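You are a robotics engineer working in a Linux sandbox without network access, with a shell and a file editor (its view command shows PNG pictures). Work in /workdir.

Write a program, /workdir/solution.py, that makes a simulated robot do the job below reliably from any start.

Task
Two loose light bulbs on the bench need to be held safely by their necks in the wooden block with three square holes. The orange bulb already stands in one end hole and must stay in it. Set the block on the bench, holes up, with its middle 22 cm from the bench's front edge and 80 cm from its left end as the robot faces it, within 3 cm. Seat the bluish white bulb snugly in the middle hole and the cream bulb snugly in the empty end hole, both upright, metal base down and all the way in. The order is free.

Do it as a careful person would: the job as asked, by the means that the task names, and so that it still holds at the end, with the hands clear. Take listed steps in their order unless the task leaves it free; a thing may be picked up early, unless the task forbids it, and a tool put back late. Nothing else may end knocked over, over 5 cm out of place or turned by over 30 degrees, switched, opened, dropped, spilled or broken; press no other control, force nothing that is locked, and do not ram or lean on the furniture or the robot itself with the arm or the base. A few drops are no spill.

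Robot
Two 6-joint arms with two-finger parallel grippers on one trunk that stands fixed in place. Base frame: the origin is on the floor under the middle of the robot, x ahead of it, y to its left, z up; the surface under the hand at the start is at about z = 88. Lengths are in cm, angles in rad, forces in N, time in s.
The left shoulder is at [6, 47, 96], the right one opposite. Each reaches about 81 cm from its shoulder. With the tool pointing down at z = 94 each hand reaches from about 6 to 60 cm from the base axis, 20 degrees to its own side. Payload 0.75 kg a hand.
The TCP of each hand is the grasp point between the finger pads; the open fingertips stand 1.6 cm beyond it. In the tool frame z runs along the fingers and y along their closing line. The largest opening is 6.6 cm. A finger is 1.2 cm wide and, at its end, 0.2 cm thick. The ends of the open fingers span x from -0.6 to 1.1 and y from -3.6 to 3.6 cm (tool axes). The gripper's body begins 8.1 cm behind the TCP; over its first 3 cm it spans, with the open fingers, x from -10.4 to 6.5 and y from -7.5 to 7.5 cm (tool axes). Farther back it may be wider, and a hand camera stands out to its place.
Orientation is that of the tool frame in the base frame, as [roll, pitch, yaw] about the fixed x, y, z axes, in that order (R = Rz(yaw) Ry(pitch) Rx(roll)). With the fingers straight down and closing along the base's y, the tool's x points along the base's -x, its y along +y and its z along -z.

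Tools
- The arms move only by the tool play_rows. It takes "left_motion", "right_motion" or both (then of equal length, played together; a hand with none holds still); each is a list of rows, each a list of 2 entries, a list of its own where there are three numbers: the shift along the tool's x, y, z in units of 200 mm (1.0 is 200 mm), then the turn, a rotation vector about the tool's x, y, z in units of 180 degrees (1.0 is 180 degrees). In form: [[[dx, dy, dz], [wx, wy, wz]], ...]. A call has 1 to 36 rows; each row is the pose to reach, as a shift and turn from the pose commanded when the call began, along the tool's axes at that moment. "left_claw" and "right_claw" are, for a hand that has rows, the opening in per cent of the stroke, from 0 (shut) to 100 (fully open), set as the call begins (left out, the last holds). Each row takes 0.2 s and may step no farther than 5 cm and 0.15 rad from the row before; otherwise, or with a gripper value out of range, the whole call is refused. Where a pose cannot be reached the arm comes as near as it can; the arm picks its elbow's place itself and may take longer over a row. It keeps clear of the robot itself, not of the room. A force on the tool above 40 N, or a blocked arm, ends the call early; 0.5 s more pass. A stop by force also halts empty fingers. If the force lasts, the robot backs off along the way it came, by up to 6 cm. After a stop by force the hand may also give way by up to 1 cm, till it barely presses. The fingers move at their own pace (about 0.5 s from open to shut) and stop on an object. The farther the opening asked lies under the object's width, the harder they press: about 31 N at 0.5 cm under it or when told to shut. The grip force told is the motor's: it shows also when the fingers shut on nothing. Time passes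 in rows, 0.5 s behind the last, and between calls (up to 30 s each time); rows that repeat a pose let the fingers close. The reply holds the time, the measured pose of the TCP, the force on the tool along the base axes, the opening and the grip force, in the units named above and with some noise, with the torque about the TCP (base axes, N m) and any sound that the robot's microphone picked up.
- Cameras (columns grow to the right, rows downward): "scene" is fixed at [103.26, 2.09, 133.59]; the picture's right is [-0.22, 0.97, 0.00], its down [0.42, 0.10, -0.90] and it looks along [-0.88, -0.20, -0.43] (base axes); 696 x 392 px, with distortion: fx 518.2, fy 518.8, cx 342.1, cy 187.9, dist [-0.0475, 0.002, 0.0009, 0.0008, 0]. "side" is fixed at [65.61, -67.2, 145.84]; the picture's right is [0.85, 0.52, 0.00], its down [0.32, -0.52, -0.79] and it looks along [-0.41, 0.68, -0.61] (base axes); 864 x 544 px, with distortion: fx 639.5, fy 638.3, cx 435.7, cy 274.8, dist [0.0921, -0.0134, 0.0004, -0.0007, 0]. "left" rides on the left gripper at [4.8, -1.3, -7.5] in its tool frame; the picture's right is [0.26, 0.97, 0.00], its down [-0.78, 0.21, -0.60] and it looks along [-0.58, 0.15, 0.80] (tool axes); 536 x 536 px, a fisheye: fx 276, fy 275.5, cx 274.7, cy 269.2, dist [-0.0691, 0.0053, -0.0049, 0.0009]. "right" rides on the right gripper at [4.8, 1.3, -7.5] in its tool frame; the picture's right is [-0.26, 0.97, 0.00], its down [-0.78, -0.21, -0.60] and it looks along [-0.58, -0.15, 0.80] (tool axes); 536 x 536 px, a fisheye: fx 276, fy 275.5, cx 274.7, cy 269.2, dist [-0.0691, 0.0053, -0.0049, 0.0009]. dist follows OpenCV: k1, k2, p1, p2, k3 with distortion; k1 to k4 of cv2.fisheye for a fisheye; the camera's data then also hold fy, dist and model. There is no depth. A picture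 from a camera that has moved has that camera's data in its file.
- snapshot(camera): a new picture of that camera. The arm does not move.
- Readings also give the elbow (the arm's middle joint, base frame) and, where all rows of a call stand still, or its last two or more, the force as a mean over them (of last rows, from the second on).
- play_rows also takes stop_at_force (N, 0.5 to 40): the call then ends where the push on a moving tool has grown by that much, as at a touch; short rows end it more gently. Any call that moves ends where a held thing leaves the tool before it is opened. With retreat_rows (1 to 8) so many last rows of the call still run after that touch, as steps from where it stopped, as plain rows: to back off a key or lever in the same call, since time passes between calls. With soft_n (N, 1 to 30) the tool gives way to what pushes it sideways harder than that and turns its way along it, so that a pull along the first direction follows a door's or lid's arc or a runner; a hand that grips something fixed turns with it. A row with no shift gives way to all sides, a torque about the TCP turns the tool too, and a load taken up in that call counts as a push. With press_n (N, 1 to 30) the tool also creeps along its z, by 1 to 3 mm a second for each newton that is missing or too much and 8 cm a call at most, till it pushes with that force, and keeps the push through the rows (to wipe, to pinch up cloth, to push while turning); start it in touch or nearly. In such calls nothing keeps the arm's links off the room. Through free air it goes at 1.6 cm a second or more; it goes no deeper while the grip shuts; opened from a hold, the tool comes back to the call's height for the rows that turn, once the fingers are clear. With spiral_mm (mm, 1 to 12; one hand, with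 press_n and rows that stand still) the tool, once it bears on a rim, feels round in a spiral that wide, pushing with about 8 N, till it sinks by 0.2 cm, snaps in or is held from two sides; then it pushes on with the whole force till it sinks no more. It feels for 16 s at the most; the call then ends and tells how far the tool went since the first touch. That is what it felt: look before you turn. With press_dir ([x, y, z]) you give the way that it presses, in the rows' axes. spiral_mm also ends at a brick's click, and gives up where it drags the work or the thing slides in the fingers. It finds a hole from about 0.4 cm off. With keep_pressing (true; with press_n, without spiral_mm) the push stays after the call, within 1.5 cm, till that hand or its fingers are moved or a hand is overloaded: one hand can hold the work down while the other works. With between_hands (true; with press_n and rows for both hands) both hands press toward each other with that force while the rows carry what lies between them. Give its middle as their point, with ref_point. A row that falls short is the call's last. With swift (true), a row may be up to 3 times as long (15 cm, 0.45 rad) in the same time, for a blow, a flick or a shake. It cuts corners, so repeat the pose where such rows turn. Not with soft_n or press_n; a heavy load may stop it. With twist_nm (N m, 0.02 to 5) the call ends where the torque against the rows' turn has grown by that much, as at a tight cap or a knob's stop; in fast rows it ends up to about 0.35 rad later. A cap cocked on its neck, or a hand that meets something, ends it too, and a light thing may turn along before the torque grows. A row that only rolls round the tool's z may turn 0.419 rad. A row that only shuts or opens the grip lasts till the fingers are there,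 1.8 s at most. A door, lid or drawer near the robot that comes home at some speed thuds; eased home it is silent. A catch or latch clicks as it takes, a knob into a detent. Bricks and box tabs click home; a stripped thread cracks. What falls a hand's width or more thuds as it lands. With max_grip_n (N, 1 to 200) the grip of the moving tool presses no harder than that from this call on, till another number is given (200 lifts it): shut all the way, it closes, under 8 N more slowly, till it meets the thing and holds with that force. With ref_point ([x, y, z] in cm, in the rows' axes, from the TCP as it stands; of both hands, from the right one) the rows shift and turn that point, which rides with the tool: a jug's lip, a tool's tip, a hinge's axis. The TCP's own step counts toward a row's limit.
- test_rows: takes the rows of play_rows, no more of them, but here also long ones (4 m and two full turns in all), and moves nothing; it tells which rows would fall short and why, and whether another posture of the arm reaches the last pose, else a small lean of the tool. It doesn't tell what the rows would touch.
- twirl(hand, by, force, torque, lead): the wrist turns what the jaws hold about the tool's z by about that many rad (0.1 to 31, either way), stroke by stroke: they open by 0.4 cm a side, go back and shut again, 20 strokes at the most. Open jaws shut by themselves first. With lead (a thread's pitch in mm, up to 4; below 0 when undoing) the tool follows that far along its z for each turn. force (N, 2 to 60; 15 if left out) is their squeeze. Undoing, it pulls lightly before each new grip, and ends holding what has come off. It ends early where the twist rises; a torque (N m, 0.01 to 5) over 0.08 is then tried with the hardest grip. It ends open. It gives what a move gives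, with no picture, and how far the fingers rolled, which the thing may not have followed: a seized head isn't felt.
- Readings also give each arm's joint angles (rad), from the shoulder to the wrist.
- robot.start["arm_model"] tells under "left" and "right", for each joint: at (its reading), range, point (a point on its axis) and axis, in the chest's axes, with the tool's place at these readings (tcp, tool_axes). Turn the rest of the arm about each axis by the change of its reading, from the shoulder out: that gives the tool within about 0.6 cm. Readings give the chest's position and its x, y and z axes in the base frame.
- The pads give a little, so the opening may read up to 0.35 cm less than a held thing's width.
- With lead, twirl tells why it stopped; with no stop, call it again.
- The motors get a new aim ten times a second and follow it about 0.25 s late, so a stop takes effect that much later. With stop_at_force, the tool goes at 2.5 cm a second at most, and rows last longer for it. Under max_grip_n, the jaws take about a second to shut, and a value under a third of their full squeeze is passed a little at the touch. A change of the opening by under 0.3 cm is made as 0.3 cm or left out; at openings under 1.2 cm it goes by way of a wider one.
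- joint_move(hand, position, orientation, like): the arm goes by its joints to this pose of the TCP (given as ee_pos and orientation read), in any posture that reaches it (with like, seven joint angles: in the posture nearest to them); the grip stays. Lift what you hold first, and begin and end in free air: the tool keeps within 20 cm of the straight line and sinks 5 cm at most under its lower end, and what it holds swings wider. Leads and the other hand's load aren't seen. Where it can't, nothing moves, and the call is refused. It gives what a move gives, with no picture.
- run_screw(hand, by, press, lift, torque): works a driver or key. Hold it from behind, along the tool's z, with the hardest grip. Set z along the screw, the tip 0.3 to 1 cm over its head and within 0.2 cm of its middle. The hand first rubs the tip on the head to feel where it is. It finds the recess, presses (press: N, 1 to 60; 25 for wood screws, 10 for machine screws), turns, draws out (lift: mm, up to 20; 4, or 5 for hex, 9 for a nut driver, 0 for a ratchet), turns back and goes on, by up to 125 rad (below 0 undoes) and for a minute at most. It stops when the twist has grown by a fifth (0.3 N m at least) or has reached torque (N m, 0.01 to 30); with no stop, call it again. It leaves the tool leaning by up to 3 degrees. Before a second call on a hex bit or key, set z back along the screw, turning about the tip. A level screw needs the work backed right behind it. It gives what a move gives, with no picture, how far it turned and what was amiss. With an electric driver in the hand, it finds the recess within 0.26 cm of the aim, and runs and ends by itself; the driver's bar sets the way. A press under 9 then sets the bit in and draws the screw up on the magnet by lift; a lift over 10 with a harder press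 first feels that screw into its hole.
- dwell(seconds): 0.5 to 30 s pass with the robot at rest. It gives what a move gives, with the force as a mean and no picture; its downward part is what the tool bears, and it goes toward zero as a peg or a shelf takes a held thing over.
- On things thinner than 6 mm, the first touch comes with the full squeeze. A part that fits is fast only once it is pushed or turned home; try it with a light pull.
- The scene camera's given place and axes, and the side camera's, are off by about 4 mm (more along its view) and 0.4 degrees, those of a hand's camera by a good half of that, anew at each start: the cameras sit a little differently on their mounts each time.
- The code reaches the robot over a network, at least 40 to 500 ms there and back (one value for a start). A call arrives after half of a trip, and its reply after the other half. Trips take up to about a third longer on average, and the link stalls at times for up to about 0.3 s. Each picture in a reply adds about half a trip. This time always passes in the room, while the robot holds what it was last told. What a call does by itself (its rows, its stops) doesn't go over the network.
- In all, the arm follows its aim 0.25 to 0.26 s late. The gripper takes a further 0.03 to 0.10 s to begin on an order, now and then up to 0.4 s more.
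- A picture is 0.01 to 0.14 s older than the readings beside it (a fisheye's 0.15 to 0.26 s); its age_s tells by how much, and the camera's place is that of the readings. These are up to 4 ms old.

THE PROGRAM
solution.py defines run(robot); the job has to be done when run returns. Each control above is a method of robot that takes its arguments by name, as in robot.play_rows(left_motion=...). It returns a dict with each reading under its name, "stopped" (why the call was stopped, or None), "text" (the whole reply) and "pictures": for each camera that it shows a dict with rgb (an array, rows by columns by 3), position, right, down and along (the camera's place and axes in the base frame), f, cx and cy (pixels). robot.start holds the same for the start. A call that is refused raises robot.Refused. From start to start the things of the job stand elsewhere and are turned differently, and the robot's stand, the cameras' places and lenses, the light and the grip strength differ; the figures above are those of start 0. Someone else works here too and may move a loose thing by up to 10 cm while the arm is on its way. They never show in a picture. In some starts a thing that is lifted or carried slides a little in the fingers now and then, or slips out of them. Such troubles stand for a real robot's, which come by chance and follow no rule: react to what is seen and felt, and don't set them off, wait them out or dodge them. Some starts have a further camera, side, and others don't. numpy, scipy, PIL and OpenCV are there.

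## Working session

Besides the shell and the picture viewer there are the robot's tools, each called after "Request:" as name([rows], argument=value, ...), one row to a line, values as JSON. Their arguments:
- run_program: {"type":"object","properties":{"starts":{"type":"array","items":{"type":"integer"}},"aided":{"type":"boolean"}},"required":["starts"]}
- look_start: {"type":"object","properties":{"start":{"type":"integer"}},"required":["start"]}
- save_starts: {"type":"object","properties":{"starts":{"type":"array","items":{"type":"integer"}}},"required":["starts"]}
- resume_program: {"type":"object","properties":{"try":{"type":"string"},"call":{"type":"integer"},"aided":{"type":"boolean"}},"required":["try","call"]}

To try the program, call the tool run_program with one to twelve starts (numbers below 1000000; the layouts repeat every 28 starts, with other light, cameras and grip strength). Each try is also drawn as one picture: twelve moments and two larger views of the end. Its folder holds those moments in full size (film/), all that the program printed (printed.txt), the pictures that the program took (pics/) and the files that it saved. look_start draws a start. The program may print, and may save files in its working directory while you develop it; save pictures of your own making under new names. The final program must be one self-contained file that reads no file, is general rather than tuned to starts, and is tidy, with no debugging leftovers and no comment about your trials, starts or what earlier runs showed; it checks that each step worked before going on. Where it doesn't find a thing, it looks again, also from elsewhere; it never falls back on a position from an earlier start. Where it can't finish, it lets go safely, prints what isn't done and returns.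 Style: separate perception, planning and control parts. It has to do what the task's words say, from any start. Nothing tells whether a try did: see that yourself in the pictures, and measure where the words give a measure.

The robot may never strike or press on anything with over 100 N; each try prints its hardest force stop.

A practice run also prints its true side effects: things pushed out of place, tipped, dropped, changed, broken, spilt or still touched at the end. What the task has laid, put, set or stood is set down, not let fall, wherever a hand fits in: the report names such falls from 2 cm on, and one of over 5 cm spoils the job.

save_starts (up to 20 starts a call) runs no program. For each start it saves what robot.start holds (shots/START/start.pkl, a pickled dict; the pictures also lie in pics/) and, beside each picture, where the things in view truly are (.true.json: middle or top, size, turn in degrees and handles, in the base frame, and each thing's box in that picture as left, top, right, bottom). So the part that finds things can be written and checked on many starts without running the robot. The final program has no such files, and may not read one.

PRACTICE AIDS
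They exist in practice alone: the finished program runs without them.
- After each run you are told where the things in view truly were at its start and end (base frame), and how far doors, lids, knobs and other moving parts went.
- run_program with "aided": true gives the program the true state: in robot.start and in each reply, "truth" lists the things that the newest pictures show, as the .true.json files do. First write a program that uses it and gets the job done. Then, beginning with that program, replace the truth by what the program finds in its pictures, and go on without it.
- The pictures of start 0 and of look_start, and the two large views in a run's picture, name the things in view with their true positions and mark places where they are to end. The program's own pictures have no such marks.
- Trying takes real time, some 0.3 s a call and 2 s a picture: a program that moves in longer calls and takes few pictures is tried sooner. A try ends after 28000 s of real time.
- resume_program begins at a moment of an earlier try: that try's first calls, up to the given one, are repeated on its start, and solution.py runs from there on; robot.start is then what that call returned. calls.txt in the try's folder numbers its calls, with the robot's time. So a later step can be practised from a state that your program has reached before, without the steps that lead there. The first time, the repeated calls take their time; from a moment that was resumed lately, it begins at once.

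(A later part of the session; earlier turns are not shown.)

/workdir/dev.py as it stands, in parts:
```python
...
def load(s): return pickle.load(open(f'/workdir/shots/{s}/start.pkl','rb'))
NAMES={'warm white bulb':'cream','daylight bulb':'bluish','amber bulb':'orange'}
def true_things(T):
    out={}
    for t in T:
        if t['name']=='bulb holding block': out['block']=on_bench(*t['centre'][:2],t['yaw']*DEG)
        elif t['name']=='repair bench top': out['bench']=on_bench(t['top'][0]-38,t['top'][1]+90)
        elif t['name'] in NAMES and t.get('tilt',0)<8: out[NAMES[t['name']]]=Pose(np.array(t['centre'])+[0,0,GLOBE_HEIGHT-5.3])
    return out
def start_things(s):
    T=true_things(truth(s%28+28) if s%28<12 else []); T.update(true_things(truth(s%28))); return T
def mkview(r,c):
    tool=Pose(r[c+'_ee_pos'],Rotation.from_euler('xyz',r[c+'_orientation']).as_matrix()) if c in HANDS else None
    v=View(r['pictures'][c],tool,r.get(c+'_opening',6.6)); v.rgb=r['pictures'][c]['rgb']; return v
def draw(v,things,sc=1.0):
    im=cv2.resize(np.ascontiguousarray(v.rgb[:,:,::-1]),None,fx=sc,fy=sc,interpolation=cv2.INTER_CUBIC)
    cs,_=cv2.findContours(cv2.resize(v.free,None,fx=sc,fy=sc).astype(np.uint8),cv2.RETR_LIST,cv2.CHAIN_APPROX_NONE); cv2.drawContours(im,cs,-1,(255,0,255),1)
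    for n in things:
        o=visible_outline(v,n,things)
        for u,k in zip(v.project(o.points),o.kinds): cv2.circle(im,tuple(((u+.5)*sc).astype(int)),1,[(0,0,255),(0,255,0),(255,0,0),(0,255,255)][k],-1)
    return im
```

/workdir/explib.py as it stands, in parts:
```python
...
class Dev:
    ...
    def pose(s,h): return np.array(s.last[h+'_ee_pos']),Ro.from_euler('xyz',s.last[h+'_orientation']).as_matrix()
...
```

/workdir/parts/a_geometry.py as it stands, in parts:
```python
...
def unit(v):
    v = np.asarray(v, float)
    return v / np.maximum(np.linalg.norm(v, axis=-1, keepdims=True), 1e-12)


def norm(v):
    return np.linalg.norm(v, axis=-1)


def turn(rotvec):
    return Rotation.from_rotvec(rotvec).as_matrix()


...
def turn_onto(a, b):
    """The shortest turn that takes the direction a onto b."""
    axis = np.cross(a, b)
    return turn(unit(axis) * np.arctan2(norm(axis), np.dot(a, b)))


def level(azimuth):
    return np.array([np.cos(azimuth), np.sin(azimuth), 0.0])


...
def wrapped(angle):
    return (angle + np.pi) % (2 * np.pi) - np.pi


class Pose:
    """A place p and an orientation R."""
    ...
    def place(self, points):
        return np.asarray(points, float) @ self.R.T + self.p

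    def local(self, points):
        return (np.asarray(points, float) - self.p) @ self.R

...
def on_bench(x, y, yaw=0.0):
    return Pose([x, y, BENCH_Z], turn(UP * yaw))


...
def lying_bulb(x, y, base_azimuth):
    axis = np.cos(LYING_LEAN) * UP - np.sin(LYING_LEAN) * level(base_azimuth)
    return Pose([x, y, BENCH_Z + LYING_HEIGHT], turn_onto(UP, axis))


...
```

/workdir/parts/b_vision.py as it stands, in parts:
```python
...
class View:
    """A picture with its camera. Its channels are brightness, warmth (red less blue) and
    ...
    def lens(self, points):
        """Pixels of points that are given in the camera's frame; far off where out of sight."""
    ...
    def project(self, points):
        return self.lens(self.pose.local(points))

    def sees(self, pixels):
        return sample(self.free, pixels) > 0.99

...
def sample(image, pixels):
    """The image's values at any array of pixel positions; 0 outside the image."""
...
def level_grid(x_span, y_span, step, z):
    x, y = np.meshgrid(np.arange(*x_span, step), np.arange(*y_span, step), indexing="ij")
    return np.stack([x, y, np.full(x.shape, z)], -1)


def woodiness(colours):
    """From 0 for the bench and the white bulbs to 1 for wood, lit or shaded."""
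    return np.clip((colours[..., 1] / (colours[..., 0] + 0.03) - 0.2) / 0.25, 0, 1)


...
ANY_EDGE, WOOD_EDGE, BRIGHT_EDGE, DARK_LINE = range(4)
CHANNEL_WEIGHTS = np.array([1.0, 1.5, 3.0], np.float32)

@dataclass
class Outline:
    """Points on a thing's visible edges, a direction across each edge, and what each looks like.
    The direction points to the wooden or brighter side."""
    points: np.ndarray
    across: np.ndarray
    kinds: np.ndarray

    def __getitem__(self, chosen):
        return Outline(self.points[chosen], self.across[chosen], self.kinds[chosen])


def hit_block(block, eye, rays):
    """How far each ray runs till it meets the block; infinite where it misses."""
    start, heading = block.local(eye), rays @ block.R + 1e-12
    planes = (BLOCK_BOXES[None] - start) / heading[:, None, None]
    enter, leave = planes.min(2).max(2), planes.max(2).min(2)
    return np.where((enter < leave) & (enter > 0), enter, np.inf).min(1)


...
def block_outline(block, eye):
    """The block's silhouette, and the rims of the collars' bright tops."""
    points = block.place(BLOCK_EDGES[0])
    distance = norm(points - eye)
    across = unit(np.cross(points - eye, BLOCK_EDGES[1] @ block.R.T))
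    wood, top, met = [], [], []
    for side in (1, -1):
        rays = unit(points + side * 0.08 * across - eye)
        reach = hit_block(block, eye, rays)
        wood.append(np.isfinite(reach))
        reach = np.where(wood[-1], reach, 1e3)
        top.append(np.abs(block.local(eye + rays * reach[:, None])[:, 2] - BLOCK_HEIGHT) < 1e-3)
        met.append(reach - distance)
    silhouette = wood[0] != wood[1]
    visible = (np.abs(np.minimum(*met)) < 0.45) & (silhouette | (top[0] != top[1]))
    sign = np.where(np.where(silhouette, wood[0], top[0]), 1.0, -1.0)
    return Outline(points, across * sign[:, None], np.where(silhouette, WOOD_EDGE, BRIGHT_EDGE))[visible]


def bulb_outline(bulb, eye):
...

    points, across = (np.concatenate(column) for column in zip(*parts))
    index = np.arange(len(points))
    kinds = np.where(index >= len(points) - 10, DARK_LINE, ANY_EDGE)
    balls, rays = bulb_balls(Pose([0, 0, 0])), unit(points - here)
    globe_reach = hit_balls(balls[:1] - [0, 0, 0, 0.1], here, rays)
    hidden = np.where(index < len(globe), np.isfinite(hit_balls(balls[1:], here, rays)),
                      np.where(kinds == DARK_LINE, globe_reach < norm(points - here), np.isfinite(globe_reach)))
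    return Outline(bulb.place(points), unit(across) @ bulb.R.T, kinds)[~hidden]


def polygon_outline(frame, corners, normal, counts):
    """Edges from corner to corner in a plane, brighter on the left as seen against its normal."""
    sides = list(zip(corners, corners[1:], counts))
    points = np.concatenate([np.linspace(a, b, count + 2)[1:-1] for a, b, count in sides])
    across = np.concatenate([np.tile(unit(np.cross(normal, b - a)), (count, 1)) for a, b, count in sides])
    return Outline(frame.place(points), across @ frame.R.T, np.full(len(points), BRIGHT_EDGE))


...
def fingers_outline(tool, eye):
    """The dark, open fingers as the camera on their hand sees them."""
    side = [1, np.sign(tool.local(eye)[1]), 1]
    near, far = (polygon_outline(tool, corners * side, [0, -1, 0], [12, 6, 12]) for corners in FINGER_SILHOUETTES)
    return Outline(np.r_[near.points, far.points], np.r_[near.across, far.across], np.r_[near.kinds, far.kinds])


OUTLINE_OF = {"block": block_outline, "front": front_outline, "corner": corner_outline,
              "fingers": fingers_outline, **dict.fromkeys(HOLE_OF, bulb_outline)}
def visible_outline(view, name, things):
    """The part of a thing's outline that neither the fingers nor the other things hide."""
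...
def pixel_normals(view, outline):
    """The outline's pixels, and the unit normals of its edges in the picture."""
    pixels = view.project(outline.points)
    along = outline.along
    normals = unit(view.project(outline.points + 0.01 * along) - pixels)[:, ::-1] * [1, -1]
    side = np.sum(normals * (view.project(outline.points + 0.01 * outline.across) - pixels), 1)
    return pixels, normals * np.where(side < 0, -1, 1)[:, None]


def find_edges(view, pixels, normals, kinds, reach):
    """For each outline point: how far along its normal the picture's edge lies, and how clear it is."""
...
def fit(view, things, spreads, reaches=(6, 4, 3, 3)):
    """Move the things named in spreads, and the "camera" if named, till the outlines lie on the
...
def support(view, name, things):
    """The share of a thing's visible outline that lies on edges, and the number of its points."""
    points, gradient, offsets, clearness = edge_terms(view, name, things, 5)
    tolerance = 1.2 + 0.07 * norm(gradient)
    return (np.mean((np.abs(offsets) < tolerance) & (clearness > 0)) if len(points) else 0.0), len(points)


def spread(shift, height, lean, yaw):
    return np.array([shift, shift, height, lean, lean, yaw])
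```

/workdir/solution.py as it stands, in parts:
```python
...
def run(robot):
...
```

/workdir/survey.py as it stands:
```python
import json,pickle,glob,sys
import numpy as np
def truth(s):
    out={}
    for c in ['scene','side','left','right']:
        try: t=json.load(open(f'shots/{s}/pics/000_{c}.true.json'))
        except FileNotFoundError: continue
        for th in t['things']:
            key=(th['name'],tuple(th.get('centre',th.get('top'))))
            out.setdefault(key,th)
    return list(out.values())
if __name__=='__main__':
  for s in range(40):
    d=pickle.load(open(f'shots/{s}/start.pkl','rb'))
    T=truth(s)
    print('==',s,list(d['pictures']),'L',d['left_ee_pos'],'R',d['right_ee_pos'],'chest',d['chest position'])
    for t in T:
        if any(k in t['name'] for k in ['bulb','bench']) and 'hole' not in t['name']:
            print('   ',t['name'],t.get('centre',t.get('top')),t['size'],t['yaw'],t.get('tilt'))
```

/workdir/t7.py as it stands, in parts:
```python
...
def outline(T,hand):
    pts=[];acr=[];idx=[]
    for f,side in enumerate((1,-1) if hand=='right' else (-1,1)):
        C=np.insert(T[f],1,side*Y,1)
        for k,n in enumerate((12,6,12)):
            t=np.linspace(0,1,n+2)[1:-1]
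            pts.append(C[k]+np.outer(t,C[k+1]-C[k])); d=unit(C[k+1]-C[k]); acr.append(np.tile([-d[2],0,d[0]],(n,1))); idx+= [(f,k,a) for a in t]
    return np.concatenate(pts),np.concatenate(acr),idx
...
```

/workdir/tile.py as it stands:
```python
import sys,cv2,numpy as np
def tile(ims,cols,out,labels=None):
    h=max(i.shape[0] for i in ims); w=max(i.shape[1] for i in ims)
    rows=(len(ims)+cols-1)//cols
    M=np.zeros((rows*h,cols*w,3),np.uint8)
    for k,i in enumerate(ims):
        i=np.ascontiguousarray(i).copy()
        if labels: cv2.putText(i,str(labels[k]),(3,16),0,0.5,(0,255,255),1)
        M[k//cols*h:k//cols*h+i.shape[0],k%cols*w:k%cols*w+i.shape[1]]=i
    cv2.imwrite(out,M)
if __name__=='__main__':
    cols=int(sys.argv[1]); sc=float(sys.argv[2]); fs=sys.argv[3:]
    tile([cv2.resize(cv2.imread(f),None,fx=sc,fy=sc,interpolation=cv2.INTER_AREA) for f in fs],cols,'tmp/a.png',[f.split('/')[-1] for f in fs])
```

```bash
cd /workdir && python3 - <<'E'
s=open('parts/b_vision.py').read()
old=s[s.index("@dataclass\nclass Outline"):s.index("def hit_block")]
new='''@dataclass
class Outline:
    """Points on a thing's visible edges, the directions along and across each edge, and what each
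    looks like. The direction across points to the wooden or brighter side."""
    points: np.ndarray
    along: np.ndarray
    across: np.ndarray
    kinds: np.ndarray

    def __getitem__(self, chosen):
        return Outline(*(column[chosen] for column in vars(self).values()))

    def __add__(self, other):
        return Outline(*map(np.concatenate, zip(vars(self).values(), vars(other).values())))


'''
s=s.replace(old,new)
s=s.replace('''    across = unit(np.cross(points - eye, BLOCK_EDGES[1] @ block.R.T))
''','''    along = BLOCK_EDGES[1] @ block.R.T
    across = unit(np.cross(points - eye, along))
''')
s=s.replace("Outline(points, across * sign[:, None],","Outline(points, along, across * sign[:, None],")
s=s.replace("    return Outline(bulb.place(points), unit(across) @ bulb.R.T, kinds)[~hidden]",
"    along = unit(np.cross(rays, across))\n    return Outline(bulb.place(points), along @ bulb.R.T, unit(across) @ bulb.R.T, kinds)[~hidden]")
s=s.replace('''    across = np.concatenate([np.tile(unit(np.cross(normal, b - a)), (count, 1)) for a, b, count in sides])
    return Outline(frame.place(points), across @ frame.R.T, np.full(len(points), BRIGHT_EDGE))
''','''    along = np.concatenate([np.tile(unit(b - a), (count, 1)) for a, b, count in sides])
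    return Outline(frame.place(points), along @ frame.R.T, np.cross(normal, along) @ frame.R.T,
                   np.full(len(points), BRIGHT_EDGE))
''')
s=s.replace("    return Outline(np.r_[near.points, far.points], np.r_[near.across, far.across], np.r_[near.kinds, far.kinds])","    return near + far")
s=s.replace("    along = outline.along\n    normals = unit(view.project(outline.points + 0.01 * along)","    normals = unit(view.project(outline.points + 0.01 * outline.along)")
s+='''

def mount_error_of(picture, tool):
    """How far a hand's camera sits from its told place, in the tool's frame, going by the open fingers."""
    view = View(picture)
    seen = fit(view, {"fingers": tool}, {"fingers": spread(0.25, 0.25, 1e-4, 1e-4)}, (16, 12, 8, 5, 3, 3))
    return -tool.local(seen["fingers"].p) if support(view, "fingers", seen)[0] > 0.7 else np.zeros(3)
'''
open('parts/b_vision.py','w').write(s)
E
cat > parts/c_detect.py <<'E'


# ======================================================================================
# Perception: finding things of which nothing is known yet
# ======================================================================================

WORK_AREA = np.array([[12.0, -65.0], [85.0, 65.0]])
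RING = 12
GOOD_SUPPORT = 0.72


def ring_scores(image, free):
    """For each pixel, how well the edges around it follow a circle of RING pixels."""
    smooth = cv2.GaussianBlur(image * CHANNEL_WEIGHTS, (0, 0), 0.7)
    dx, dy = (cv2.Sobel(smooth, cv2.CV_32F, *order) / 8 for order in ((1, 0), (0, 1)))
    xx, yy, xy = (dx * dx).sum(2), (dy * dy).sum(2), (dx * dy).sum(2)
    weight = cv2.erode(free, np.ones((3, 3))) / (np.maximum(xx + yy, 0.8 * cv2.blur(xx + yy, (5, 5))) + 0.008 ** 2)
    y, x = np.mgrid[-RING - 2:RING + 3, -RING - 2:RING + 3].astype(np.float32)
    ring, angle = np.exp(-0.5 * ((np.hypot(x, y) - RING) / 0.6) ** 2), 2 * np.arctan2(y, x)
    ring /= ring.sum()
    score = (cv2.filter2D((xx - yy) * weight, -1, ring * np.cos(angle))
             + cv2.filter2D(2 * xy * weight, -1, ring * np.sin(angle)))
    return score / np.maximum(cv2.filter2D(free, -1, ring), 0.7)


def globe_candidates(view, count=10):
    """Centres of round things of a globe's size just over the bench, the roundest first.
    They are sought in a stereographic copy of the picture, where every ball is a circle."""
    scale = 2 * view.focal[0]
    half = np.array(view.free.shape[::-1]) * (0.6 if view.fisheye else 0.5)
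    a, b = np.meshgrid(*(np.arange(-int(h), int(h)) / scale for h in half))
    pixels = view.lens(np.stack([2 * a, 2 * b, 1 - a * a - b * b], -1))
    image, free = sample(view.image, pixels), sample(view.free, pixels)
    found = []
    for radius in RING * 1.045 ** np.arange(-3, 50 if view.fisheye else 30):
        small, small_free = (cv2.resize(layer, None, fx=RING / radius, fy=RING / radius, interpolation=cv2.INTER_AREA)
                             for layer in (image, free))
        score = ring_scores(small, small_free)
        rows, columns = np.nonzero((score > 0.3) & (score == cv2.dilate(score, np.ones((5, 5)))))
        middle = ((np.column_stack([columns, rows]) + 0.5) * radius / RING - 0.5 - half.astype(int)) / scale
        near, far = (2 * np.arctan(norm(middle) + side * radius / scale) for side in (-1, 1))
        off_axis = (near + far)[:, None] / 2
        rays = np.hstack([unit(middle) * np.sin(off_axis), np.cos(off_axis)])
        found += zip(score[rows, columns], view.pose.place(rays * GLOBE / np.sin((far - near)[:, None] / 2)))
    centres = []
    for _, centre in sorted(found, key=lambda entry: -entry[0]):
        slack = 1.5 + 0.07 * norm(centre - view.pose.p)
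        if (LYING_HEIGHT - slack < centre[2] - BENCH_Z < GLOBE_HEIGHT + slack
                and np.all((WORK_AREA[0] < centre[:2]) & (centre[:2] < WORK_AREA[1]))
                and glass_colour(view, Pose(centre), upper_half=False)
                and all(norm(centre - other) > 1.5 for other in centres)):
            centres.append(centre)
    return centres[:count]


def glass_colour(view, bulb, upper_half=True):
    """The name of the bulb's colour; None where it is no even, light glass."""
    to_eye = unit(view.pose.p - bulb.p)
    disc = level_grid((-0.8, 0.81), (-0.8, 0.81), 0.16, 0).reshape(-1, 3)
    disc = disc[norm(disc) < 0.8]
    skin = (disc + np.outer(np.sqrt(1 - norm(disc) ** 2), UP)) @ turn_onto(UP, to_eye).T
    pixels = view.project(bulb.p + GLOBE * skin[skin @ bulb.z > (-0.3 if upper_half else -1)])
    colours = sample(view.image, pixels[view.sees(pixels)])
    if len(colours) < 6:
        return None
    dark, brightness = np.percentile(colours[:, 0], [8, 50])
    warmth, greenness = np.median(colours[:, 1:] / (colours[:, :1] + 0.01), 0)
    if brightness < 0.35 or dark < 0.5 * brightness or warmth < -0.2 or abs(greenness) > 0.06 + 0.15 * warmth:
        return None
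    return "bluish" if warmth < 0.05 else "cream" if warmth < 0.33 else "orange"


def at_height(view, point, height):
    """The point moved along its line of sight to this height over the bench."""
    eye = view.pose.p
    return eye + (point - eye) * np.clip((BENCH_Z + height - eye[2]) / (point[2] - eye[2] - 1e-9), 0.8, 1.25)


def edge_merit(view, name, things):
    """The number of outline points that lie on edges, less a penalty for those that don't."""
    share, count = support(view, name, things)
    return count * (share - 0.6)


def bulb_at(view, centre, others):
    """The standing or lying bulb that best explains a globe, with its merit; None if none does."""
    guesses, slack = [], 1.0 + 0.06 * norm(centre - view.pose.p)
    if centre[2] > BENCH_Z + GLOBE_HEIGHT - slack - 0.5:
        guesses.append(Pose(centre))
    if centre[2] < BENCH_Z + LYING_HEIGHT + slack + 0.5:
        lying = [Pose(centre, lying_bulb(0, 0, azimuth).R) for azimuth in np.arange(0, 360, 10) * DEG]
        guesses += sorted(lying, key=lambda pose: -edge_merit(view, "cream", {**others, "cream": pose}))[:2]
    best = None
    for guess in guesses:
        things = fit(view, {**others, "cream": guess},
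                     {"cream": spread(1.5, 1.5, 4 * DEG, 8 * DEG)}, (7, 5, 3, 3))
        share, count = support(view, "cream", things)
        merit = count * (share - 0.6)
        if share > GOOD_SUPPORT and count >= 28 and (best is None or merit > best[0]):
            best = merit, things["cream"]
    return best


def find_bulbs(view, block=None):
    """The bulbs in the picture, by name."""
    found = {}
    for centre in globe_candidates(view):
        merit, bulb = bulb_at(view, centre, {} if block is None else {"block": block}) or (0, None)
        name = bulb and glass_colour(view, bulb)
        if name and merit > found.get(name, (0,))[0]:
            found[name] = merit, bulb
    return {name: bulb for name, (_, bulb) in found.items()}


def find_block(view, bulbs):
    """The block, as the stretch of wood that leads away from under the orange bulb."""
    anchor = at_height(view, bulbs["orange"].p, PLATE + GLOBE_HEIGHT)
    spots = np.array([[x + a, b, BLOCK_HEIGHT] for x in HOLE_OF.values()
                      for a in (-2.2, 0, 2.2) for b in (-2.2, 0, 2.2)])
    guesses = [on_bench(*(anchor - HOLE_OF["orange"] * level(yaw))[:2], yaw) for yaw in np.arange(0, 360, 3) * DEG]
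    pixels = view.project(np.array([guess.place(spots) for guess in guesses]))
    wood = np.sum((woodiness(sample(view.image, pixels)) - 0.5) * view.sees(pixels), 1)
    guess = guesses[np.argmax(ndimage.gaussian_filter1d(wood, 1.5, mode="wrap"))]
    things = fit(view, {**bulbs, "block": guess}, {"block": spread(1.5, 1.0, 3 * DEG, 8 * DEG)},
                 (20, 14, 10, 7, 5, 3, 3) if view.fisheye else (10, 7, 5, 3, 3))
    share, count = support(view, "block", things)
    return things["block"] if share > GOOD_SUPPORT and count >= 80 else None


def find_bench_edge(view, name, x_span, y_span):
    """The "front" or "corner" of the bench top, where its colour ends on the bench's level."""
    shape = OUTLINE_OF[name](Pose([0, 0, 0]), None)[::3]
    places = level_grid(x_span, y_span, 0.8, BENCH_Z).reshape(-1, 1, 3)
    steps = []
    for side in (1, -1):
        pixels = view.project(places + shape.points + 1.2 * side * shape.across)
        brightness, warmth, greenness = np.moveaxis(sample(view.image, pixels), -1, 0)
        benchlike = (np.abs(brightness - 1) < 0.35) & (np.abs(warmth) < 0.08) & (np.abs(greenness) < 0.05)
        steps.append(np.where(view.sees(pixels), side * (benchlike - 0.5), np.nan))
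    guess = Pose(places[np.argmax(np.nansum(steps[0] + steps[1], 1)), 0])
    things = fit(view, {name: guess}, {name: spread(2.0, 1e-3, 1e-4, 4 * DEG)}, (20, 14, 10, 7, 5, 3))
    share, count = support(view, name, things)
    return things[name] if share > 0.5 and count >= 40 else None
E
python3 - <<'E'
s=open('/workdir/dev.py').read()
s=s.replace("""        elif t['name']=='repair bench top': out['bench']=on_bench(t['top'][0]-38,t['top'][1]+90)""","""        elif t['name']=='repair bench top': out['corner']=on_bench(t['top'][0]-38,t['top'][1]+90)""")
s=s.replace("""    v=View(r['pictures'][c],tool,r.get(c+'_opening',6.6))""","""    v=View(r['pictures'][c],tool,r.get(c+'_opening',6.6),m)""").replace("def mkview(r,c):","def mkview(r,c,m=np.zeros(3)):")
open('/workdir/dev.py','w').write(s)
E
cat > t8.py <<'E'
from dev import *
cams=sys.argv[1].split(','); rng=range(*map(int,sys.argv[2].split(':')))
for s in rng:
    d=load(s); T=start_things(s)
    for c in cams:
        v=mkview(d,c); t=time.time()
        B=find_bulbs(v); t1=time.time()-t
        blk=find_block(v,B) if 'orange' in B else None
        o=''
        for n in HOLE_OF:
            vis=len(visible_outline(v,n,T).points)
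            if n in B:
                p=at_height(v,B[n].p,T[n].p[2]-88); e=norm(p-T[n].p); o+=f' {n[:2]} {e:.1f}/{B[n].p[2]-T[n].p[2]:+.1f}'+(' LY' if B[n].lean>.5 else '')+(' WRONG' if e>4 else '')
            else: o+=f' {n[:2]} --{vis}'+('MISS' if vis>45 else '')
        o+=' blk '+(f"{norm(blk.p-T['block'].p):.1f} {wrapped(blk.yaw-T['block'].yaw)/DEG:+.0f}" if blk else f"--{len(visible_outline(v,'block',T).points)}")
        f=find_bench_edge(v,'front',(12,50),(0,.1)); o+=' front '+(f"{f.p[0]-T['corner'].p[0]:+.1f} {f.yaw/DEG:+.1f}" if f else '--')
        print(s,c,o,f'{t1:.1f}s')
E
python3 t8.py scene 0:40
```

```text
0 scene  cr 0.4/-1.3 bl 0.6/-0.7 or 0.5/-0.6 blk 0.5 +0 front +0.7 -0.3 6.9s
1 scene  cr 0.2/-1.3 bl 0.5/-0.8 or 0.2/-1.7 LY blk 1.0 +0 front +0.5 -0.3 7.4s
2 scene  cr 1.2/-0.2 bl 0.6/-0.6 or 0.7/-0.3 blk 0.9 +1 front +1.0 +0.5 9.9s
3 scene  cr 1.0/-0.9 bl --89MISS or 1.4/-2.0 LY blk 0.9 +0 front -0.7 +0.1 8.6s
4 scene  cr 0.1/-0.4 bl 0.3/-0.2 or 0.3/-0.7 LY blk 0.2 +1 front +0.2 +0.3 8.1s
5 scene  cr 1.8/-0.2 bl 1.7/-1.8 or 1.0/-2.2 LY blk 0.9 +0 front +2.1 -0.4 6.9s
6 scene  cr 0.5/-0.1 bl 2.3/-3.8 LY or 1.5/-4.6 LY blk 0.6 +1 front -0.3 +0.3 7.9s
7 scene  cr 0.4/-0.7 bl --89MISS or 1.2/+0.3 blk 0.4 +0 front -0.3 +0.4 10.4s
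8 scene  cr 0.3/-1.1 bl --60MISS or 0.7/-2.2 LY blk 1.7 -0 front -0.0 +0.2 7.7s
9 scene  cr 1.5/-0.9 bl --90MISS or 2.0/-2.1 LY blk 1.3 +0 front -1.2 +0.5 8.0s
10 scene  cr 1.2/-0.6 bl --89MISS or 1.2/+0.5 blk 1.3 -1 front +0.7 -1.0 8.0s
11 scene  cr 2.4/+0.9 bl 1.7/+0.7 or 2.2/-0.3 blk 1.2 +2 front -1.4 -0.4 6.7s
12 scene  cr 1.8/-2.2 bl 1.5/+0.4 or 0.9/-2.4 LY blk 1.1 +0 front +1.1 +0.7 7.9s
13 scene  cr 0.6/-2.3 bl --89MISS or 0.6/-2.1 LY blk 0.5 -0 front -0.3 +0.7 7.0s
14 scene  cr 1.2/-1.6 bl --90MISS or 2.3/-4.3 LY blk 1.9 -0 front -1.7 -0.1 5.5s
15 scene  cr 1.0/-0.4 LY bl 0.3/+0.6 or 0.4/-0.1 blk 0.5 +1 front +0.5 +0.0 9.0s
16 scene  cr 0.8/-0.7 bl 0.8/-1.5 or 0.4/-1.6 LY blk 0.5 -1 front +1.0 -0.2 7.5s
17 scene  cr 0.4/-0.6 bl --89MISS or 0.3/-0.0 blk 0.3 -0 front +0.0 -0.4 7.9s
18 scene  cr 1.1/-1.3 bl 1.7/-1.3 or 0.5/-1.7 LY blk 1.0 -0 front +1.4 -0.1 9.3s
19 scene  cr 0.8/-1.0 bl 0.8/-1.6 or 0.4/-2.3 LY blk 0.7 -0 front +0.8 +0.2 8.3s
20 scene  cr 0.8/-1.4 bl 0.7/-1.6 or 0.1/-1.7 LY blk 0.5 +1 front +0.8 +0.3 8.4s
21 scene  cr 0.4/+1.0 bl 0.8/-0.1 or 1.0/-2.1 LY blk 0.7 +0 front -0.3 +0.9 11.5s
22 scene  cr 1.9/-2.0 bl 4.0/-2.2 WRONG or 2.1/-3.3 LY blk 1.5 -1 front +3.0 -1.2 6.7s
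23 scene  cr 1.5/-0.5 bl 1.0/-0.4 or 1.0/-0.0 blk 1.0 +1 front -0.5 +0.1 9.4s
24 scene  cr 0.4/-0.6 bl --90MISS or 0.7/-0.3 blk 0.7 +0 front -1.2 +1.9 8.4s
25 scene  cr 0.8/-0.5 bl --90MISS or 1.2/-1.9 LY blk 1.2 +1 front -1.0 +0.9 6.3s
26 scene  cr 0.8/-1.4 bl 0.3/-0.6 or 0.3/-1.5 blk 1.1 +1 front +0.7 +0.5 7.7s
27 scene  cr 1.0/-0.9 bl 1.1/-1.2 or --72MISS blk --270 front -0.9 +0.3 7.7s
28 scene  cr 2.4/-0.2 bl 2.4/-3.5 or 0.6/-4.7 LY blk 1.1 -0 front +1.9 +0.0 7.8s
29 scene  cr --89MISS bl 0.7/-0.1 or 0.8/+0.2 blk 1.0 -0 front +0.7 +0.3 9.0s
30 scene  cr 1.0/-0.6 bl 1.1/-1.5 or 0.9/+0.9 LY blk 1.1 +0 front -0.5 +0.7 8.4s
31 scene  cr 1.4/-0.5 bl 0.9/-0.8 or 1.1/-0.1 blk 0.8 +0 front +1.3 +0.3 8.6s
32 scene  cr 0.9/+0.3 bl --44 or 1.8/-0.9 LY blk 1.0 -1 front -0.3 +0.3 8.4s
33 scene  cr 0.6/+0.1 bl 0.4/-1.4 or 0.3/+0.1 blk 0.4 +1 front -0.1 -0.2 8.7s
34 scene  cr 2.2/+0.4 bl 4.0/-2.1 LY WRONG or 2.4/-0.1 LY blk 0.9 -1 front -2.1 +0.3 11.5s
35 scene  cr 1.3/+0.1 bl 1.5/-0.7 or 1.0/+1.3 blk 1.1 +0 front -1.0 +0.8 6.4s
36 scene  cr 0.7/-0.2 bl 1.5/-0.4 or 1.8/-0.9 LY blk 0.8 +0 front -0.6 +0.2 7.2s
37 scene  cr 0.6/+0.1 bl 0.6/-0.5 or 0.8/-1.5 LY blk 0.8 -0 front -0.1 +0.5 8.5s
38 scene  cr 1.7/-1.4 bl 1.7/-2.3 or 1.5/-1.2 blk 1.0 -0 front +2.1 -0.0 6.8s
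39 scene  cr 0.8/+1.6 bl --91MISS or 1.5/-4.2 LY blk --235 front -0.3 +0.0 11.1s
```

```bash
cd /workdir && cat > t9.py <<'E'
from dev import *
import cProfile,pstats
ims=[]
for s in (3,7,9,13,17,24,29,22):
    d=load(s); T=start_things(s); v=mkview(d,'scene')
    n='cream' if s==29 else 'bluish'
    C=globe_candidates(v,30); e=[norm(v.project(c)-v.project(T[n].p)) for c in C]; k=int(np.argmin(e))
    F=fit(v,{n:T[n]},{n:spread(1.5,1.5,4*DEG,.1)},(10,7,5,3,3))
    print(s,len(C),k,round(e[k]),C[k].round(1),T[n].p,glass_colour(v,F[n]),support(v,n,F),bulb_at(v,C[k],{}))
    u=v.project(T[n].p-3*UP).astype(int); im=np.pad(draw(v,F,3),((200,200),(200,200),(0,0))); ims.append(im[u[1]*3+20:u[1]*3+380,u[0]*3+50:u[0]*3+350])
tile(ims,4,'tmp/a.png')
cProfile.run('find_bulbs(v)','tmp/p'); pstats.Stats('tmp/p').sort_stats('cumtime').print_stats(14)
E
python3 t9.py | cut -c1-150
```

```text
3 30 16 5 [31.2 41.  91.4] [35.4  26.3  95.85] bluish (np.float64(0.9325842696629213), 89) (np.float64(24.599999999999998), <dev.Pose object at 0x7ff4
7 30 13 2 [39.2  4.  97.1] [41.5   7.7  95.85] bluish (np.float64(1.0), 89) (np.float64(34.6), <dev.Pose object at 0x7ff4ab8f6f30>)
9 30 23 8 [30.5  3.8 97.3] [31.6   5.9  95.85] bluish (np.float64(1.0), 90) (np.float64(36.0), <dev.Pose object at 0x7ff4ab903bf0>)
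13 30 24 4 [40.6 12.6 96.1] [41.5  12.6  95.85] bluish (np.float64(0.9775280898876404), 89) (np.float64(33.599999999999994), <dev.Pose object at 0x7ff
17 30 24 2 [24.5  8.1 98. ] [28.   11.2  95.85] bluish (np.float64(0.9887640449438202), 89) (np.float64(33.599999999999994), <dev.Pose object at 0x7ff
24 30 25 2 [45.8 -0.7 95.8] [45.9  -0.1  95.85] bluish (np.float64(1.0), 90) (np.float64(36.0), <dev.Pose object at 0x7ff4ab8ff7d0>)
29 30 26 53 [ 55.9 -64.1  91. ] [ 32.8  -24.1   95.85] cream (np.float64(0.8876404494382022), 89) (np.float64(11.999999999999996), <dev.Pose object at
22 30 26 6 [14.7 39.  84.4] [31.8  19.8  95.85] bluish (np.float64(0.9887640449438202), 89) None
Sat Dec 26 00:18:27 2026    tmp/p

         1227715 function calls (1220263 primitive calls) in 12.439 seconds

   Ordered by: cumulative time
   List reduced from 290 to 14 due to restriction <14>

   ncalls  tottime  percall  cumtime  percall filename:lineno(function)
        1    0.000    0.000   12.439   12.439 {built-in method builtins.exec}
        1    0.000    0.000   12.439   12.439 <string>:1(<module>)
        1    0.005    0.005   12.439   12.439 <string>:632(find_bulbs)
        1    0.071    0.071    6.734    6.734 <string>:554(globe_candidates)
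       10    0.003    0.000    5.674    0.567 <string>:613(bulb_at)
      464    0.047    0.000    5.333    0.011 <string>:468(edge_terms)
       33    0.255    0.008    5.149    0.156 <string>:540(ring_scores)
       99    4.334    0.044    4.334    0.044 {filter2D}
      352    0.018    0.000    4.137    0.012 <string>:513(support)
13139/5687    0.031    0.000    3.838    0.001 {built-in method builtins.sorted}
      324    0.002    0.000    3.822    0.012 <string>:620(<lambda>)
      324    0.003    0.000    3.819    0.012 <string>:607(edge_merit)
      464    0.038    0.000    2.690    0.006 <string>:423(visible_outline)
      464    0.619    0.001    2.196    0.005 <string>:344(bulb_outline)
```

View /workdir/tmp/a.png

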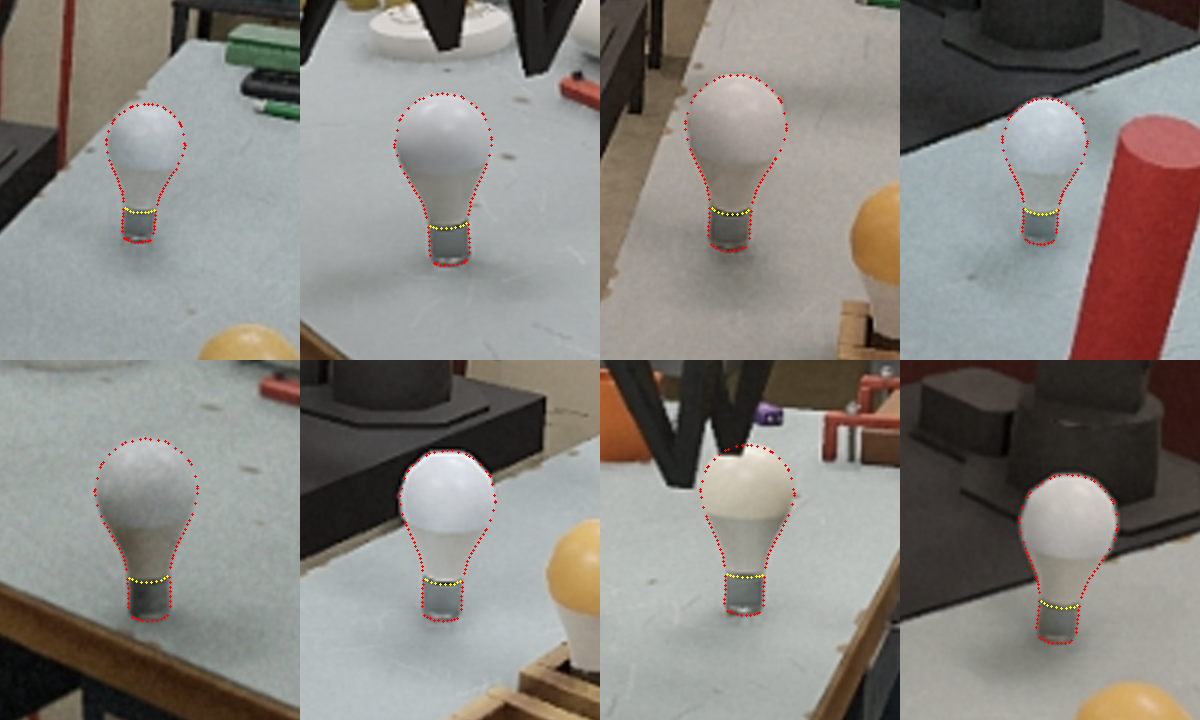

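```bash
cd /workdir && python3 - <<'E'
s=open('parts/c_detect.py').read()
s=s.replace("RING = 12","RING = 9")
s=s.replace("    return score / np.maximum(cv2.filter2D(free, -1, ring), 0.7)","    return score / np.maximum(cv2.blur(free, ring.shape), 0.7)")
s=s.replace("RING * 1.045 ** np.arange(-3, 50 if view.fisheye else 30)","11 * 1.055 ** np.arange(40 if view.fisheye else 26)")
old=s[s.index("    centres = []\n"):s.index("def glass_colour")]
new='''    centres, eye = [], view.pose.p
    for _, centre in sorted(found, key=lambda entry: -entry[0]):
        distance = norm(centre - eye)
        slack = 1.5 + 0.07 * distance
        if (len(centres) < count and LYING_HEIGHT - slack < centre[2] - BENCH_Z < GLOBE_HEIGHT + slack
                and np.all((WORK_AREA[0] < centre[:2]) & (centre[:2] < WORK_AREA[1]))
                and not any(norm(np.cross(unit(other - eye), centre - eye)) < 1.0
                            and abs(norm(other - eye) / distance - 1) < 0.13 for other in centres)
                and glass_colour(view, Pose(centre), upper_half=False)):
            centres.append(centre)
    return centres


'''
s=s.replace(old,new)
old=s[s.index("def edge_merit"):s.index("def find_block")]
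new='''def lying_guesses(view, centre):
    """The two ways of lying with the globe here in which the neck's sides best follow edges."""
    azimuths = np.arange(0, 360, 6) * DEG
    axes = np.cos(LYING_LEAN) * UP - np.sin(LYING_LEAN) * np.array([level(azimuth) for azimuth in azimuths])
    heights = np.linspace(0.5, 5.5, 8)
    sideways = unit(np.cross(axes, centre - view.pose.p))[:, None, None] * np.array([-1, 1])[:, None, None]
    points = (centre + axes[:, None, None] * (heights - GLOBE_HEIGHT)[:, None]
              + sideways * np.interp(heights, *PROFILE.T)[:, None])
    along, across = (np.broadcast_to(a, points.shape).reshape(-1, 3) for a in (axes[:, None, None], sideways))
    sides = Outline(points.reshape(-1, 3), along, across, np.full(len(along), ANY_EDGE))
    offsets, clearness = find_edges(view, *pixel_normals(view, sides), sides.kinds, 5)
    pixels_per_cm = view.focal[0] / norm(centre - view.pose.p)
    score = (clearness / (1 + (offsets / (0.2 * pixels_per_cm)) ** 2)).reshape(len(axes), -1).sum(1)
    score *= score == ndimage.maximum_filter1d(score, 7, mode="wrap")
    return [Pose(centre, lying_bulb(0, 0, azimuths[k]).R) for k in np.argsort(-score)[:2]]


def bulbs_at(view, centre, block):
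    """The standing or lying bulbs that explain a globe, each with its merit and name."""
    slack = 1.5 + 0.07 * norm(centre - view.pose.p)
    guesses = [Pose(centre)] * int(centre[2] > BENCH_Z + GLOBE_HEIGHT - slack)
    if glass_colour(view, Pose(centre), upper_half=False) == "orange":
        block = Pose(centre - [0, 0, PLATE + GLOBE_HEIGHT])
    elif centre[2] < BENCH_Z + LYING_HEIGHT + slack:
        guesses += lying_guesses(view, centre)
    for guess in guesses:
        things = {"cream": guess} if block is None else {"cream": guess, "block": block}
        things = fit(view, things, {"cream": spread(2.5, 2.5, 3 * DEG, 6 * DEG)}, (8, 5, 3))
        share, count = support(view, "cream", things)
        name = glass_colour(view, things["cream"])
        if name and share > GOOD_SUPPORT and count >= 28:
            yield count * (share - 0.65), name, things["cream"]


def find_bulbs(view, block=None):
    """The bulbs in the picture, by name."""
    found = [entry for centre in globe_candidates(view) for entry in bulbs_at(view, centre, block)]
    bulbs = {}
    for _, name, bulb in sorted(found, key=lambda entry: -entry[0]):
        if name not in bulbs and all(norm(bulb.p - other.p) > 1.5 * GLOBE for other in bulbs.values()):
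            bulbs[name] = bulb
    return bulbs


'''
s=s.replace(old,new).replace("def globe_candidates(view, count=10)","def globe_candidates(view, count=8)")
open('parts/c_detect.py','w').write(s)
s=open('t8.py').read()
s=s.replace("        print(s,c,o,f'{t1:.1f}s')","        if any(k in o for k in('MISS','WRONG','LY','blk --')) or len(sys.argv)>3: print(s,c,o,f'{t1:.1f}s')")
open('t8.py','w').write(s)
E
export OMP_NUM_THREADS=1; (python3 t8.py scene,side 0:40 > tmp/o1 &  python3 t8.py left,right 0:40 v > tmp/o2; wait); cat tmp/o1; grep -c . tmp/o2; grep -E "MISS|WRONG|LY" tmp/o2; head -24 tmp/o2
```

```text
0 side  cr 0.2/-0.1 bl --91MISS or 0.3/-1.6 blk 0.2 +0 front +0.3 +0.1 3.3s
3 scene  cr 0.9/+0.0 bl 2.7/-4.3 LY or 0.9/+0.4 blk 0.8 +0 front -0.7 +0.1 1.6s
6 scene  cr 0.5/-1.2 bl 0.5/+1.4 or --72MISS blk --264 front -0.3 +0.3 1.6s
8 scene  cr 0.2/-0.6 bl --60MISS or 0.7/-0.2 blk 1.6 +0 front -0.0 +0.2 1.9s
10 scene  cr 1.2/-0.2 bl 4.4/-5.9 WRONG or 1.1/+0.9 blk 1.5 -2 front +0.7 -1.0 1.8s
14 scene  cr 1.2/-0.6 bl 3.7/-4.4 LY or 1.5/-2.3 blk 1.8 -0 front -1.7 -0.1 3.8s
15 scene  cr 1.9/-2.1 LY bl 0.6/-0.4 or 0.5/+0.7 blk 0.4 +0 front +0.5 +0.0 1.6s
19 side  cr 0.5/-0.9 bl 0.5/-10.1 LY or 0.5/-3.5 blk 0.6 -0 front +0.7 +0.0 3.4s
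20 side  cr 0.3/-1.2 bl --50MISS or 0.2/-1.5 blk 0.7 -0 front +0.2 +0.1 5.0s
22 scene  cr 2.0/-1.6 bl 4.0/-2.3 WRONG or 2.6/-2.2 blk 1.5 -1 front +3.0 -1.2 3.5s
26 side  cr 0.4/-7.4 LY bl 0.4/-5.9 LY or 0.9/-1.5 blk 0.7 -0 front -- 3.4s
27 scene  cr 0.9/-0.3 bl 1.1/-1.5 or --72MISS blk --270 front -0.9 +0.3 2.2s
29 scene  cr --89MISS bl 0.8/-0.4 or 1.1/+0.7 blk 1.1 -0 front +0.7 +0.3 1.5s
32 side  cr 0.6/-1.0 bl --93MISS or --75MISS blk --241 front -0.3 +0.1 5.0s
36 side  cr 0.3/-1.1 bl 0.4/-3.9 LY or 0.4/-1.8 blk 0.5 +0 front -0.7 +0.4 3.8s
39 scene  cr 0.7/+0.1 bl 1.1/-3.4 LY or 0.6/-0.8 blk 1.1 -0 front -0.3 +0.0 1.9s
80
0 left  cr 68.5/-2.5 LY WRONG bl --97MISS or 4.1/+1.3 WRONG blk --35 front +1.1 +6.6 3.6s
0 right  cr 0.4/+0.2 bl 21.8/-2.9 WRONG or --0 blk --144 front +1.2 -1.6 2.7s
1 right  cr 46.9/-1.9 LY WRONG bl --0 or --0 blk --102 front -1.2 -1.0 3.0s
3 right  cr 0.9/-0.2 bl 41.6/-1.5 LY WRONG or --1 blk --203 front -0.7 -1.0 3.3s
8 left  cr 71.3/-2.5 LY WRONG bl 58.0/-8.6 LY WRONG or --0 blk --0 front -- 4.5s
9 left  cr --0 bl 56.0/-5.6 LY WRONG or --0 blk --0 front -- 3.2s
9 right  cr 1.3/-0.1 bl --58MISS or --0 blk --115 front +0.6 -1.1 3.2s
10 left  cr --4 bl --69MISS or 2.8/+0.0 blk --27 front +1.4 +3.5 3.2s
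11 right  cr --0 bl 81.8/-7.1 LY WRONG or --0 blk --41 front -- 5.1s
12 right  cr 1.5/-0.2 bl 10.7/-9.3 LY WRONG or --0 blk --44 front +0.3 +4.1 2.3s
13 left  cr --0 bl 45.3/-4.2 LY WRONG or --0 blk --0 front -- 3.9s
14 left  cr 92.5/+0.7 LY WRONG bl 25.7/-7.0 LY WRONG or --0 blk --19 front -0.1 -0.1 3.8s
14 right  cr 4.8/+1.4 WRONG bl 48.7/-8.2 LY WRONG or --0 blk --139 front +2.6 -1.2 3.6s
15 left  cr --0 bl 62.2/-2.1 LY WRONG or --0 blk --0 front -- 4.6s
16 left  cr --3 bl 0.7/-3.8 LY or 1.2/+1.3 blk --46 front +0.4 +4.3 3.1s
17 left  cr 69.6/+3.8 WRONG bl 1.1/-0.4 or 2.0/+1.4 blk --59 front +0.4 +0.0 3.2s
18 left  cr 38.9/-11.8 LY WRONG bl 0.9/-0.5 or --0 blk --17 front -0.1 -5.3 3.2s
19 right  cr 1.3/-0.6 bl 25.3/-2.1 WRONG or --0 blk --145 front -0.0 -2.3 2.7s
21 left  cr --0 bl --98MISS or 1.8/-0.5 blk --39 front +0.8 -0.6 3.1s
21 right  cr 0.6/-0.4 bl 30.3/+0.8 WRONG or --6 blk --206 front -0.2 -0.7 2.7s
22 left  cr --18 bl 7.0/+1.2 WRONG or 1.0/-1.1 blk --70 front +0.3 +0.3 2.7s
22 right  cr 1.0/-0.6 bl 9.8/-6.8 LY WRONG or --0 blk --181 front -0.3 +0.8 3.4s
23 left  cr 90.4/+0.8 WRONG bl 0.4/-0.4 or --16 blk --25 front +0.3 +0.2 4.0s
24 left  cr 91.9/-9.9 LY WRONG bl 55.5/-1.0 LY WRONG or --26 blk --17 front -- 3.4s
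25 left  cr 53.6/-2.4 LY WRONG bl 2.1/-0.1 or --0 blk --0 front -0.3 -6.1 2.4s
26 left  cr --13 bl 2.0/+0.6 or 4.1/+0.9 WRONG blk --49 front +1.8 +3.9 2.9s
28 left  cr 78.8/-5.9 LY WRONG bl --0 or --0 blk --0 front -- 3.0s
28 right  cr 49.0/+3.1 WRONG bl --42 or --0 blk --61 front -- 3.4s
29 left  cr 86.5/+1.0 WRONG bl 9.3/-10.4 LY WRONG or --7 blk --16 front +0.1 +2.5 3.1s
29 right  cr 1.4/-0.3 bl --0 or 17.7/+0.3 WRONG blk --49 front -- 2.5s
31 left  cr 42.1/-1.1 LY WRONG bl 36.6/-6.4 LY WRONG or --0 blk --0 front -1.9 -4.2 3.6s
33 left  cr 82.1/+2.7 WRONG bl --75MISS or --0 blk --0 front -0.9 +0.6 3.7s
33 right  cr 0.8/-0.4 bl 35.0/-8.8 LY WRONG or --0 blk --143 front +0.9 -0.3 2.5s
34 left  cr --9 bl 4.9/+1.8 WRONG or --0 blk --6 front +1.3 -2.5 3.5s
35 left  cr 82.6/-4.6 WRONG bl 0.9/-0.4 or 64.6/-1.1 LY WRONG blk --0 front -0.7 -2.3 3.4s
35 right  cr 42.0/+0.1 WRONG bl --0 or --0 blk --74 front -- 2.2s
36 left  cr 90.3/-11.0 LY WRONG bl 58.5/-3.3 LY WRONG or --0 blk --1 front -- 2.8s
36 right  cr 0.2/-0.2 bl --0 or 12.0/-1.3 LY WRONG blk --168 front -0.9 +1.7 2.7s
37 left  cr --10 bl 1.1/-5.5 LY or --14 blk --34 front -0.9 -0.5 3.0s
37 right  cr 1.2/-0.2 bl 8.2/-5.4 LY WRONG or --0 blk --161 front +0.1 -1.3 2.5s
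38 right  cr 0.8/-0.6 bl 47.4/-0.2 WRONG or --0 blk --53 front -- 3.0s
0 left  cr 68.5/-2.5 LY WRONG bl --97MISS or 4.1/+1.3 WRONG blk --35 front +1.1 +6.6 3.6s
0 right  cr 0.4/+0.2 bl 21.8/-2.9 WRONG or --0 blk --144 front +1.2 -1.6 2.7s
1 left  cr --9 bl 1.2/-0.5 or --13 blk --20 front +0.3 +2.6 3.4s
1 right  cr 46.9/-1.9 LY WRONG bl --0 or --0 blk --102 front -1.2 -1.0 3.0s
2 left  cr --5 bl 1.3/-0.8 or 3.2/-0.3 blk --77 front -0.8 -3.3 2.8s
2 right  cr 0.3/-0.3 bl --0 or --0 blk --125 front -0.2 +0.2 2.6s
3 left  cr --35 bl --0 or --0 blk --0 front -2.5 -3.6 2.3s
3 right  cr 0.9/-0.2 bl 41.6/-1.5 LY WRONG or --1 blk --203 front -0.7 -1.0 3.3s
4 left  cr --38 bl 1.7/+0.6 or --14 blk --32 front +1.3 -0.6 4.9s
4 right  cr 0.3/-0.4 bl --22 or --0 blk --101 front -0.2 -0.1 4.5s
5 left  cr --28 bl 2.5/-0.8 or --0 blk --0 front -1.5 +1.4 3.2s
5 right  cr 0.9/-0.7 bl --0 or --0 blk --78 front -- 3.5s
6 left  cr --15 bl 3.2/+0.9 or --0 blk --0 front +1.4 -1.6 3.4s
6 right  cr 0.6/-0.3 bl --0 or --0 blk --172 front -- 3.1s
7 left  cr --9 bl 1.2/-0.5 or --0 blk --0 front -1.1 -2.2 3.5s
7 right  cr 2.2/-1.2 bl --0 or 2.6/-0.2 blk 1.9 -2 front -0.5 -1.8 4.8s
8 left  cr 71.3/-2.5 LY WRONG bl 58.0/-8.6 LY WRONG or --0 blk --0 front -- 4.5s
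8 right  cr 0.1/-0.5 bl 1.4/-1.2 or --0 blk --50 front -0.8 +1.7 3.4s
9 left  cr --0 bl 56.0/-5.6 LY WRONG or --0 blk --0 front -- 3.2s
9 right  cr 1.3/-0.1 bl --58MISS or --0 blk --115 front +0.6 -1.1 3.2s
10 left  cr --4 bl --69MISS or 2.8/+0.0 blk --27 front +1.4 +3.5 3.2s
10 right  cr 1.3/+0.3 bl --0 or 1.2/+0.7 blk 1.7 -1 front +1.1 -0.7 2.2s
11 left  cr --8 bl 1.1/-0.5 or --30 blk --38 front -1.2 -2.3 3.7s
11 right  cr --0 bl 81.8/-7.1 LY WRONG or --0 blk --41 front -- 5.1s
```

```bash
cd /workdir && cat > t10.py <<'E'
from dev import *
out=[]; k=int(sys.argv[1])
def items():
    for s in range(k,40,2):
        d=load(s); T=start_things(s)
        for c in ('scene','side','left','right'): yield (s,c),d,c,T
    for f in sorted(glob.glob('runs/00[589]*/log.pkl'))[k::2]:
        L=pickle.load(open(f,'rb')); s=int(f.split('start')[1].split('/')[0]); T0=start_things(s)
        for i,(tag,r) in enumerate(L):
            if tag.startswith('snap'):
                T={**T0,**true_things(r['truth'])}
                for t in r['truth']:
                    if t['name'] in NAMES and t.get('tilt',0)>=8: T[NAMES[t['name']]]=Pose(t['centre'],turn([1.4,0,0]))
                yield (f,i,tag),r,tag.split()[1],T
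for key,d,c,T in items():
    v=mkview(d,c)
    for rank,centre in enumerate(globe_candidates(v,10)):
        for m,name,b in bulbs_at(v,centre,T['block'] if 0 else None):
            n=min(HOLE_OF,key=lambda n:norm(T[n].p-b.p))
            ang=norm(np.cross(unit(b.p-v.pose.p),unit(T[n].p-v.pose.p)))
            good=(ang<.12 if c in HANDS else ang<.03) and norm(T[n].p-b.p)<7 and (b.lean>.6)==(T[n].lean>.6)
            if T[n].lean>.6: good=norm(T[n].p-b.p)<6 and b.lean>.6
            out.append((key,c,rank,m,name,n,good,b.p,b.R))
pickle.dump(out,open(f'tmp/cand{k}.pkl','wb'))
E
export OMP_NUM_THREADS=1; time (python3 t10.py 0 & python3 t10.py 1; wait)
```

```text
real	6m46.158s
user	12m42.750s
sys	0m16.272s
```

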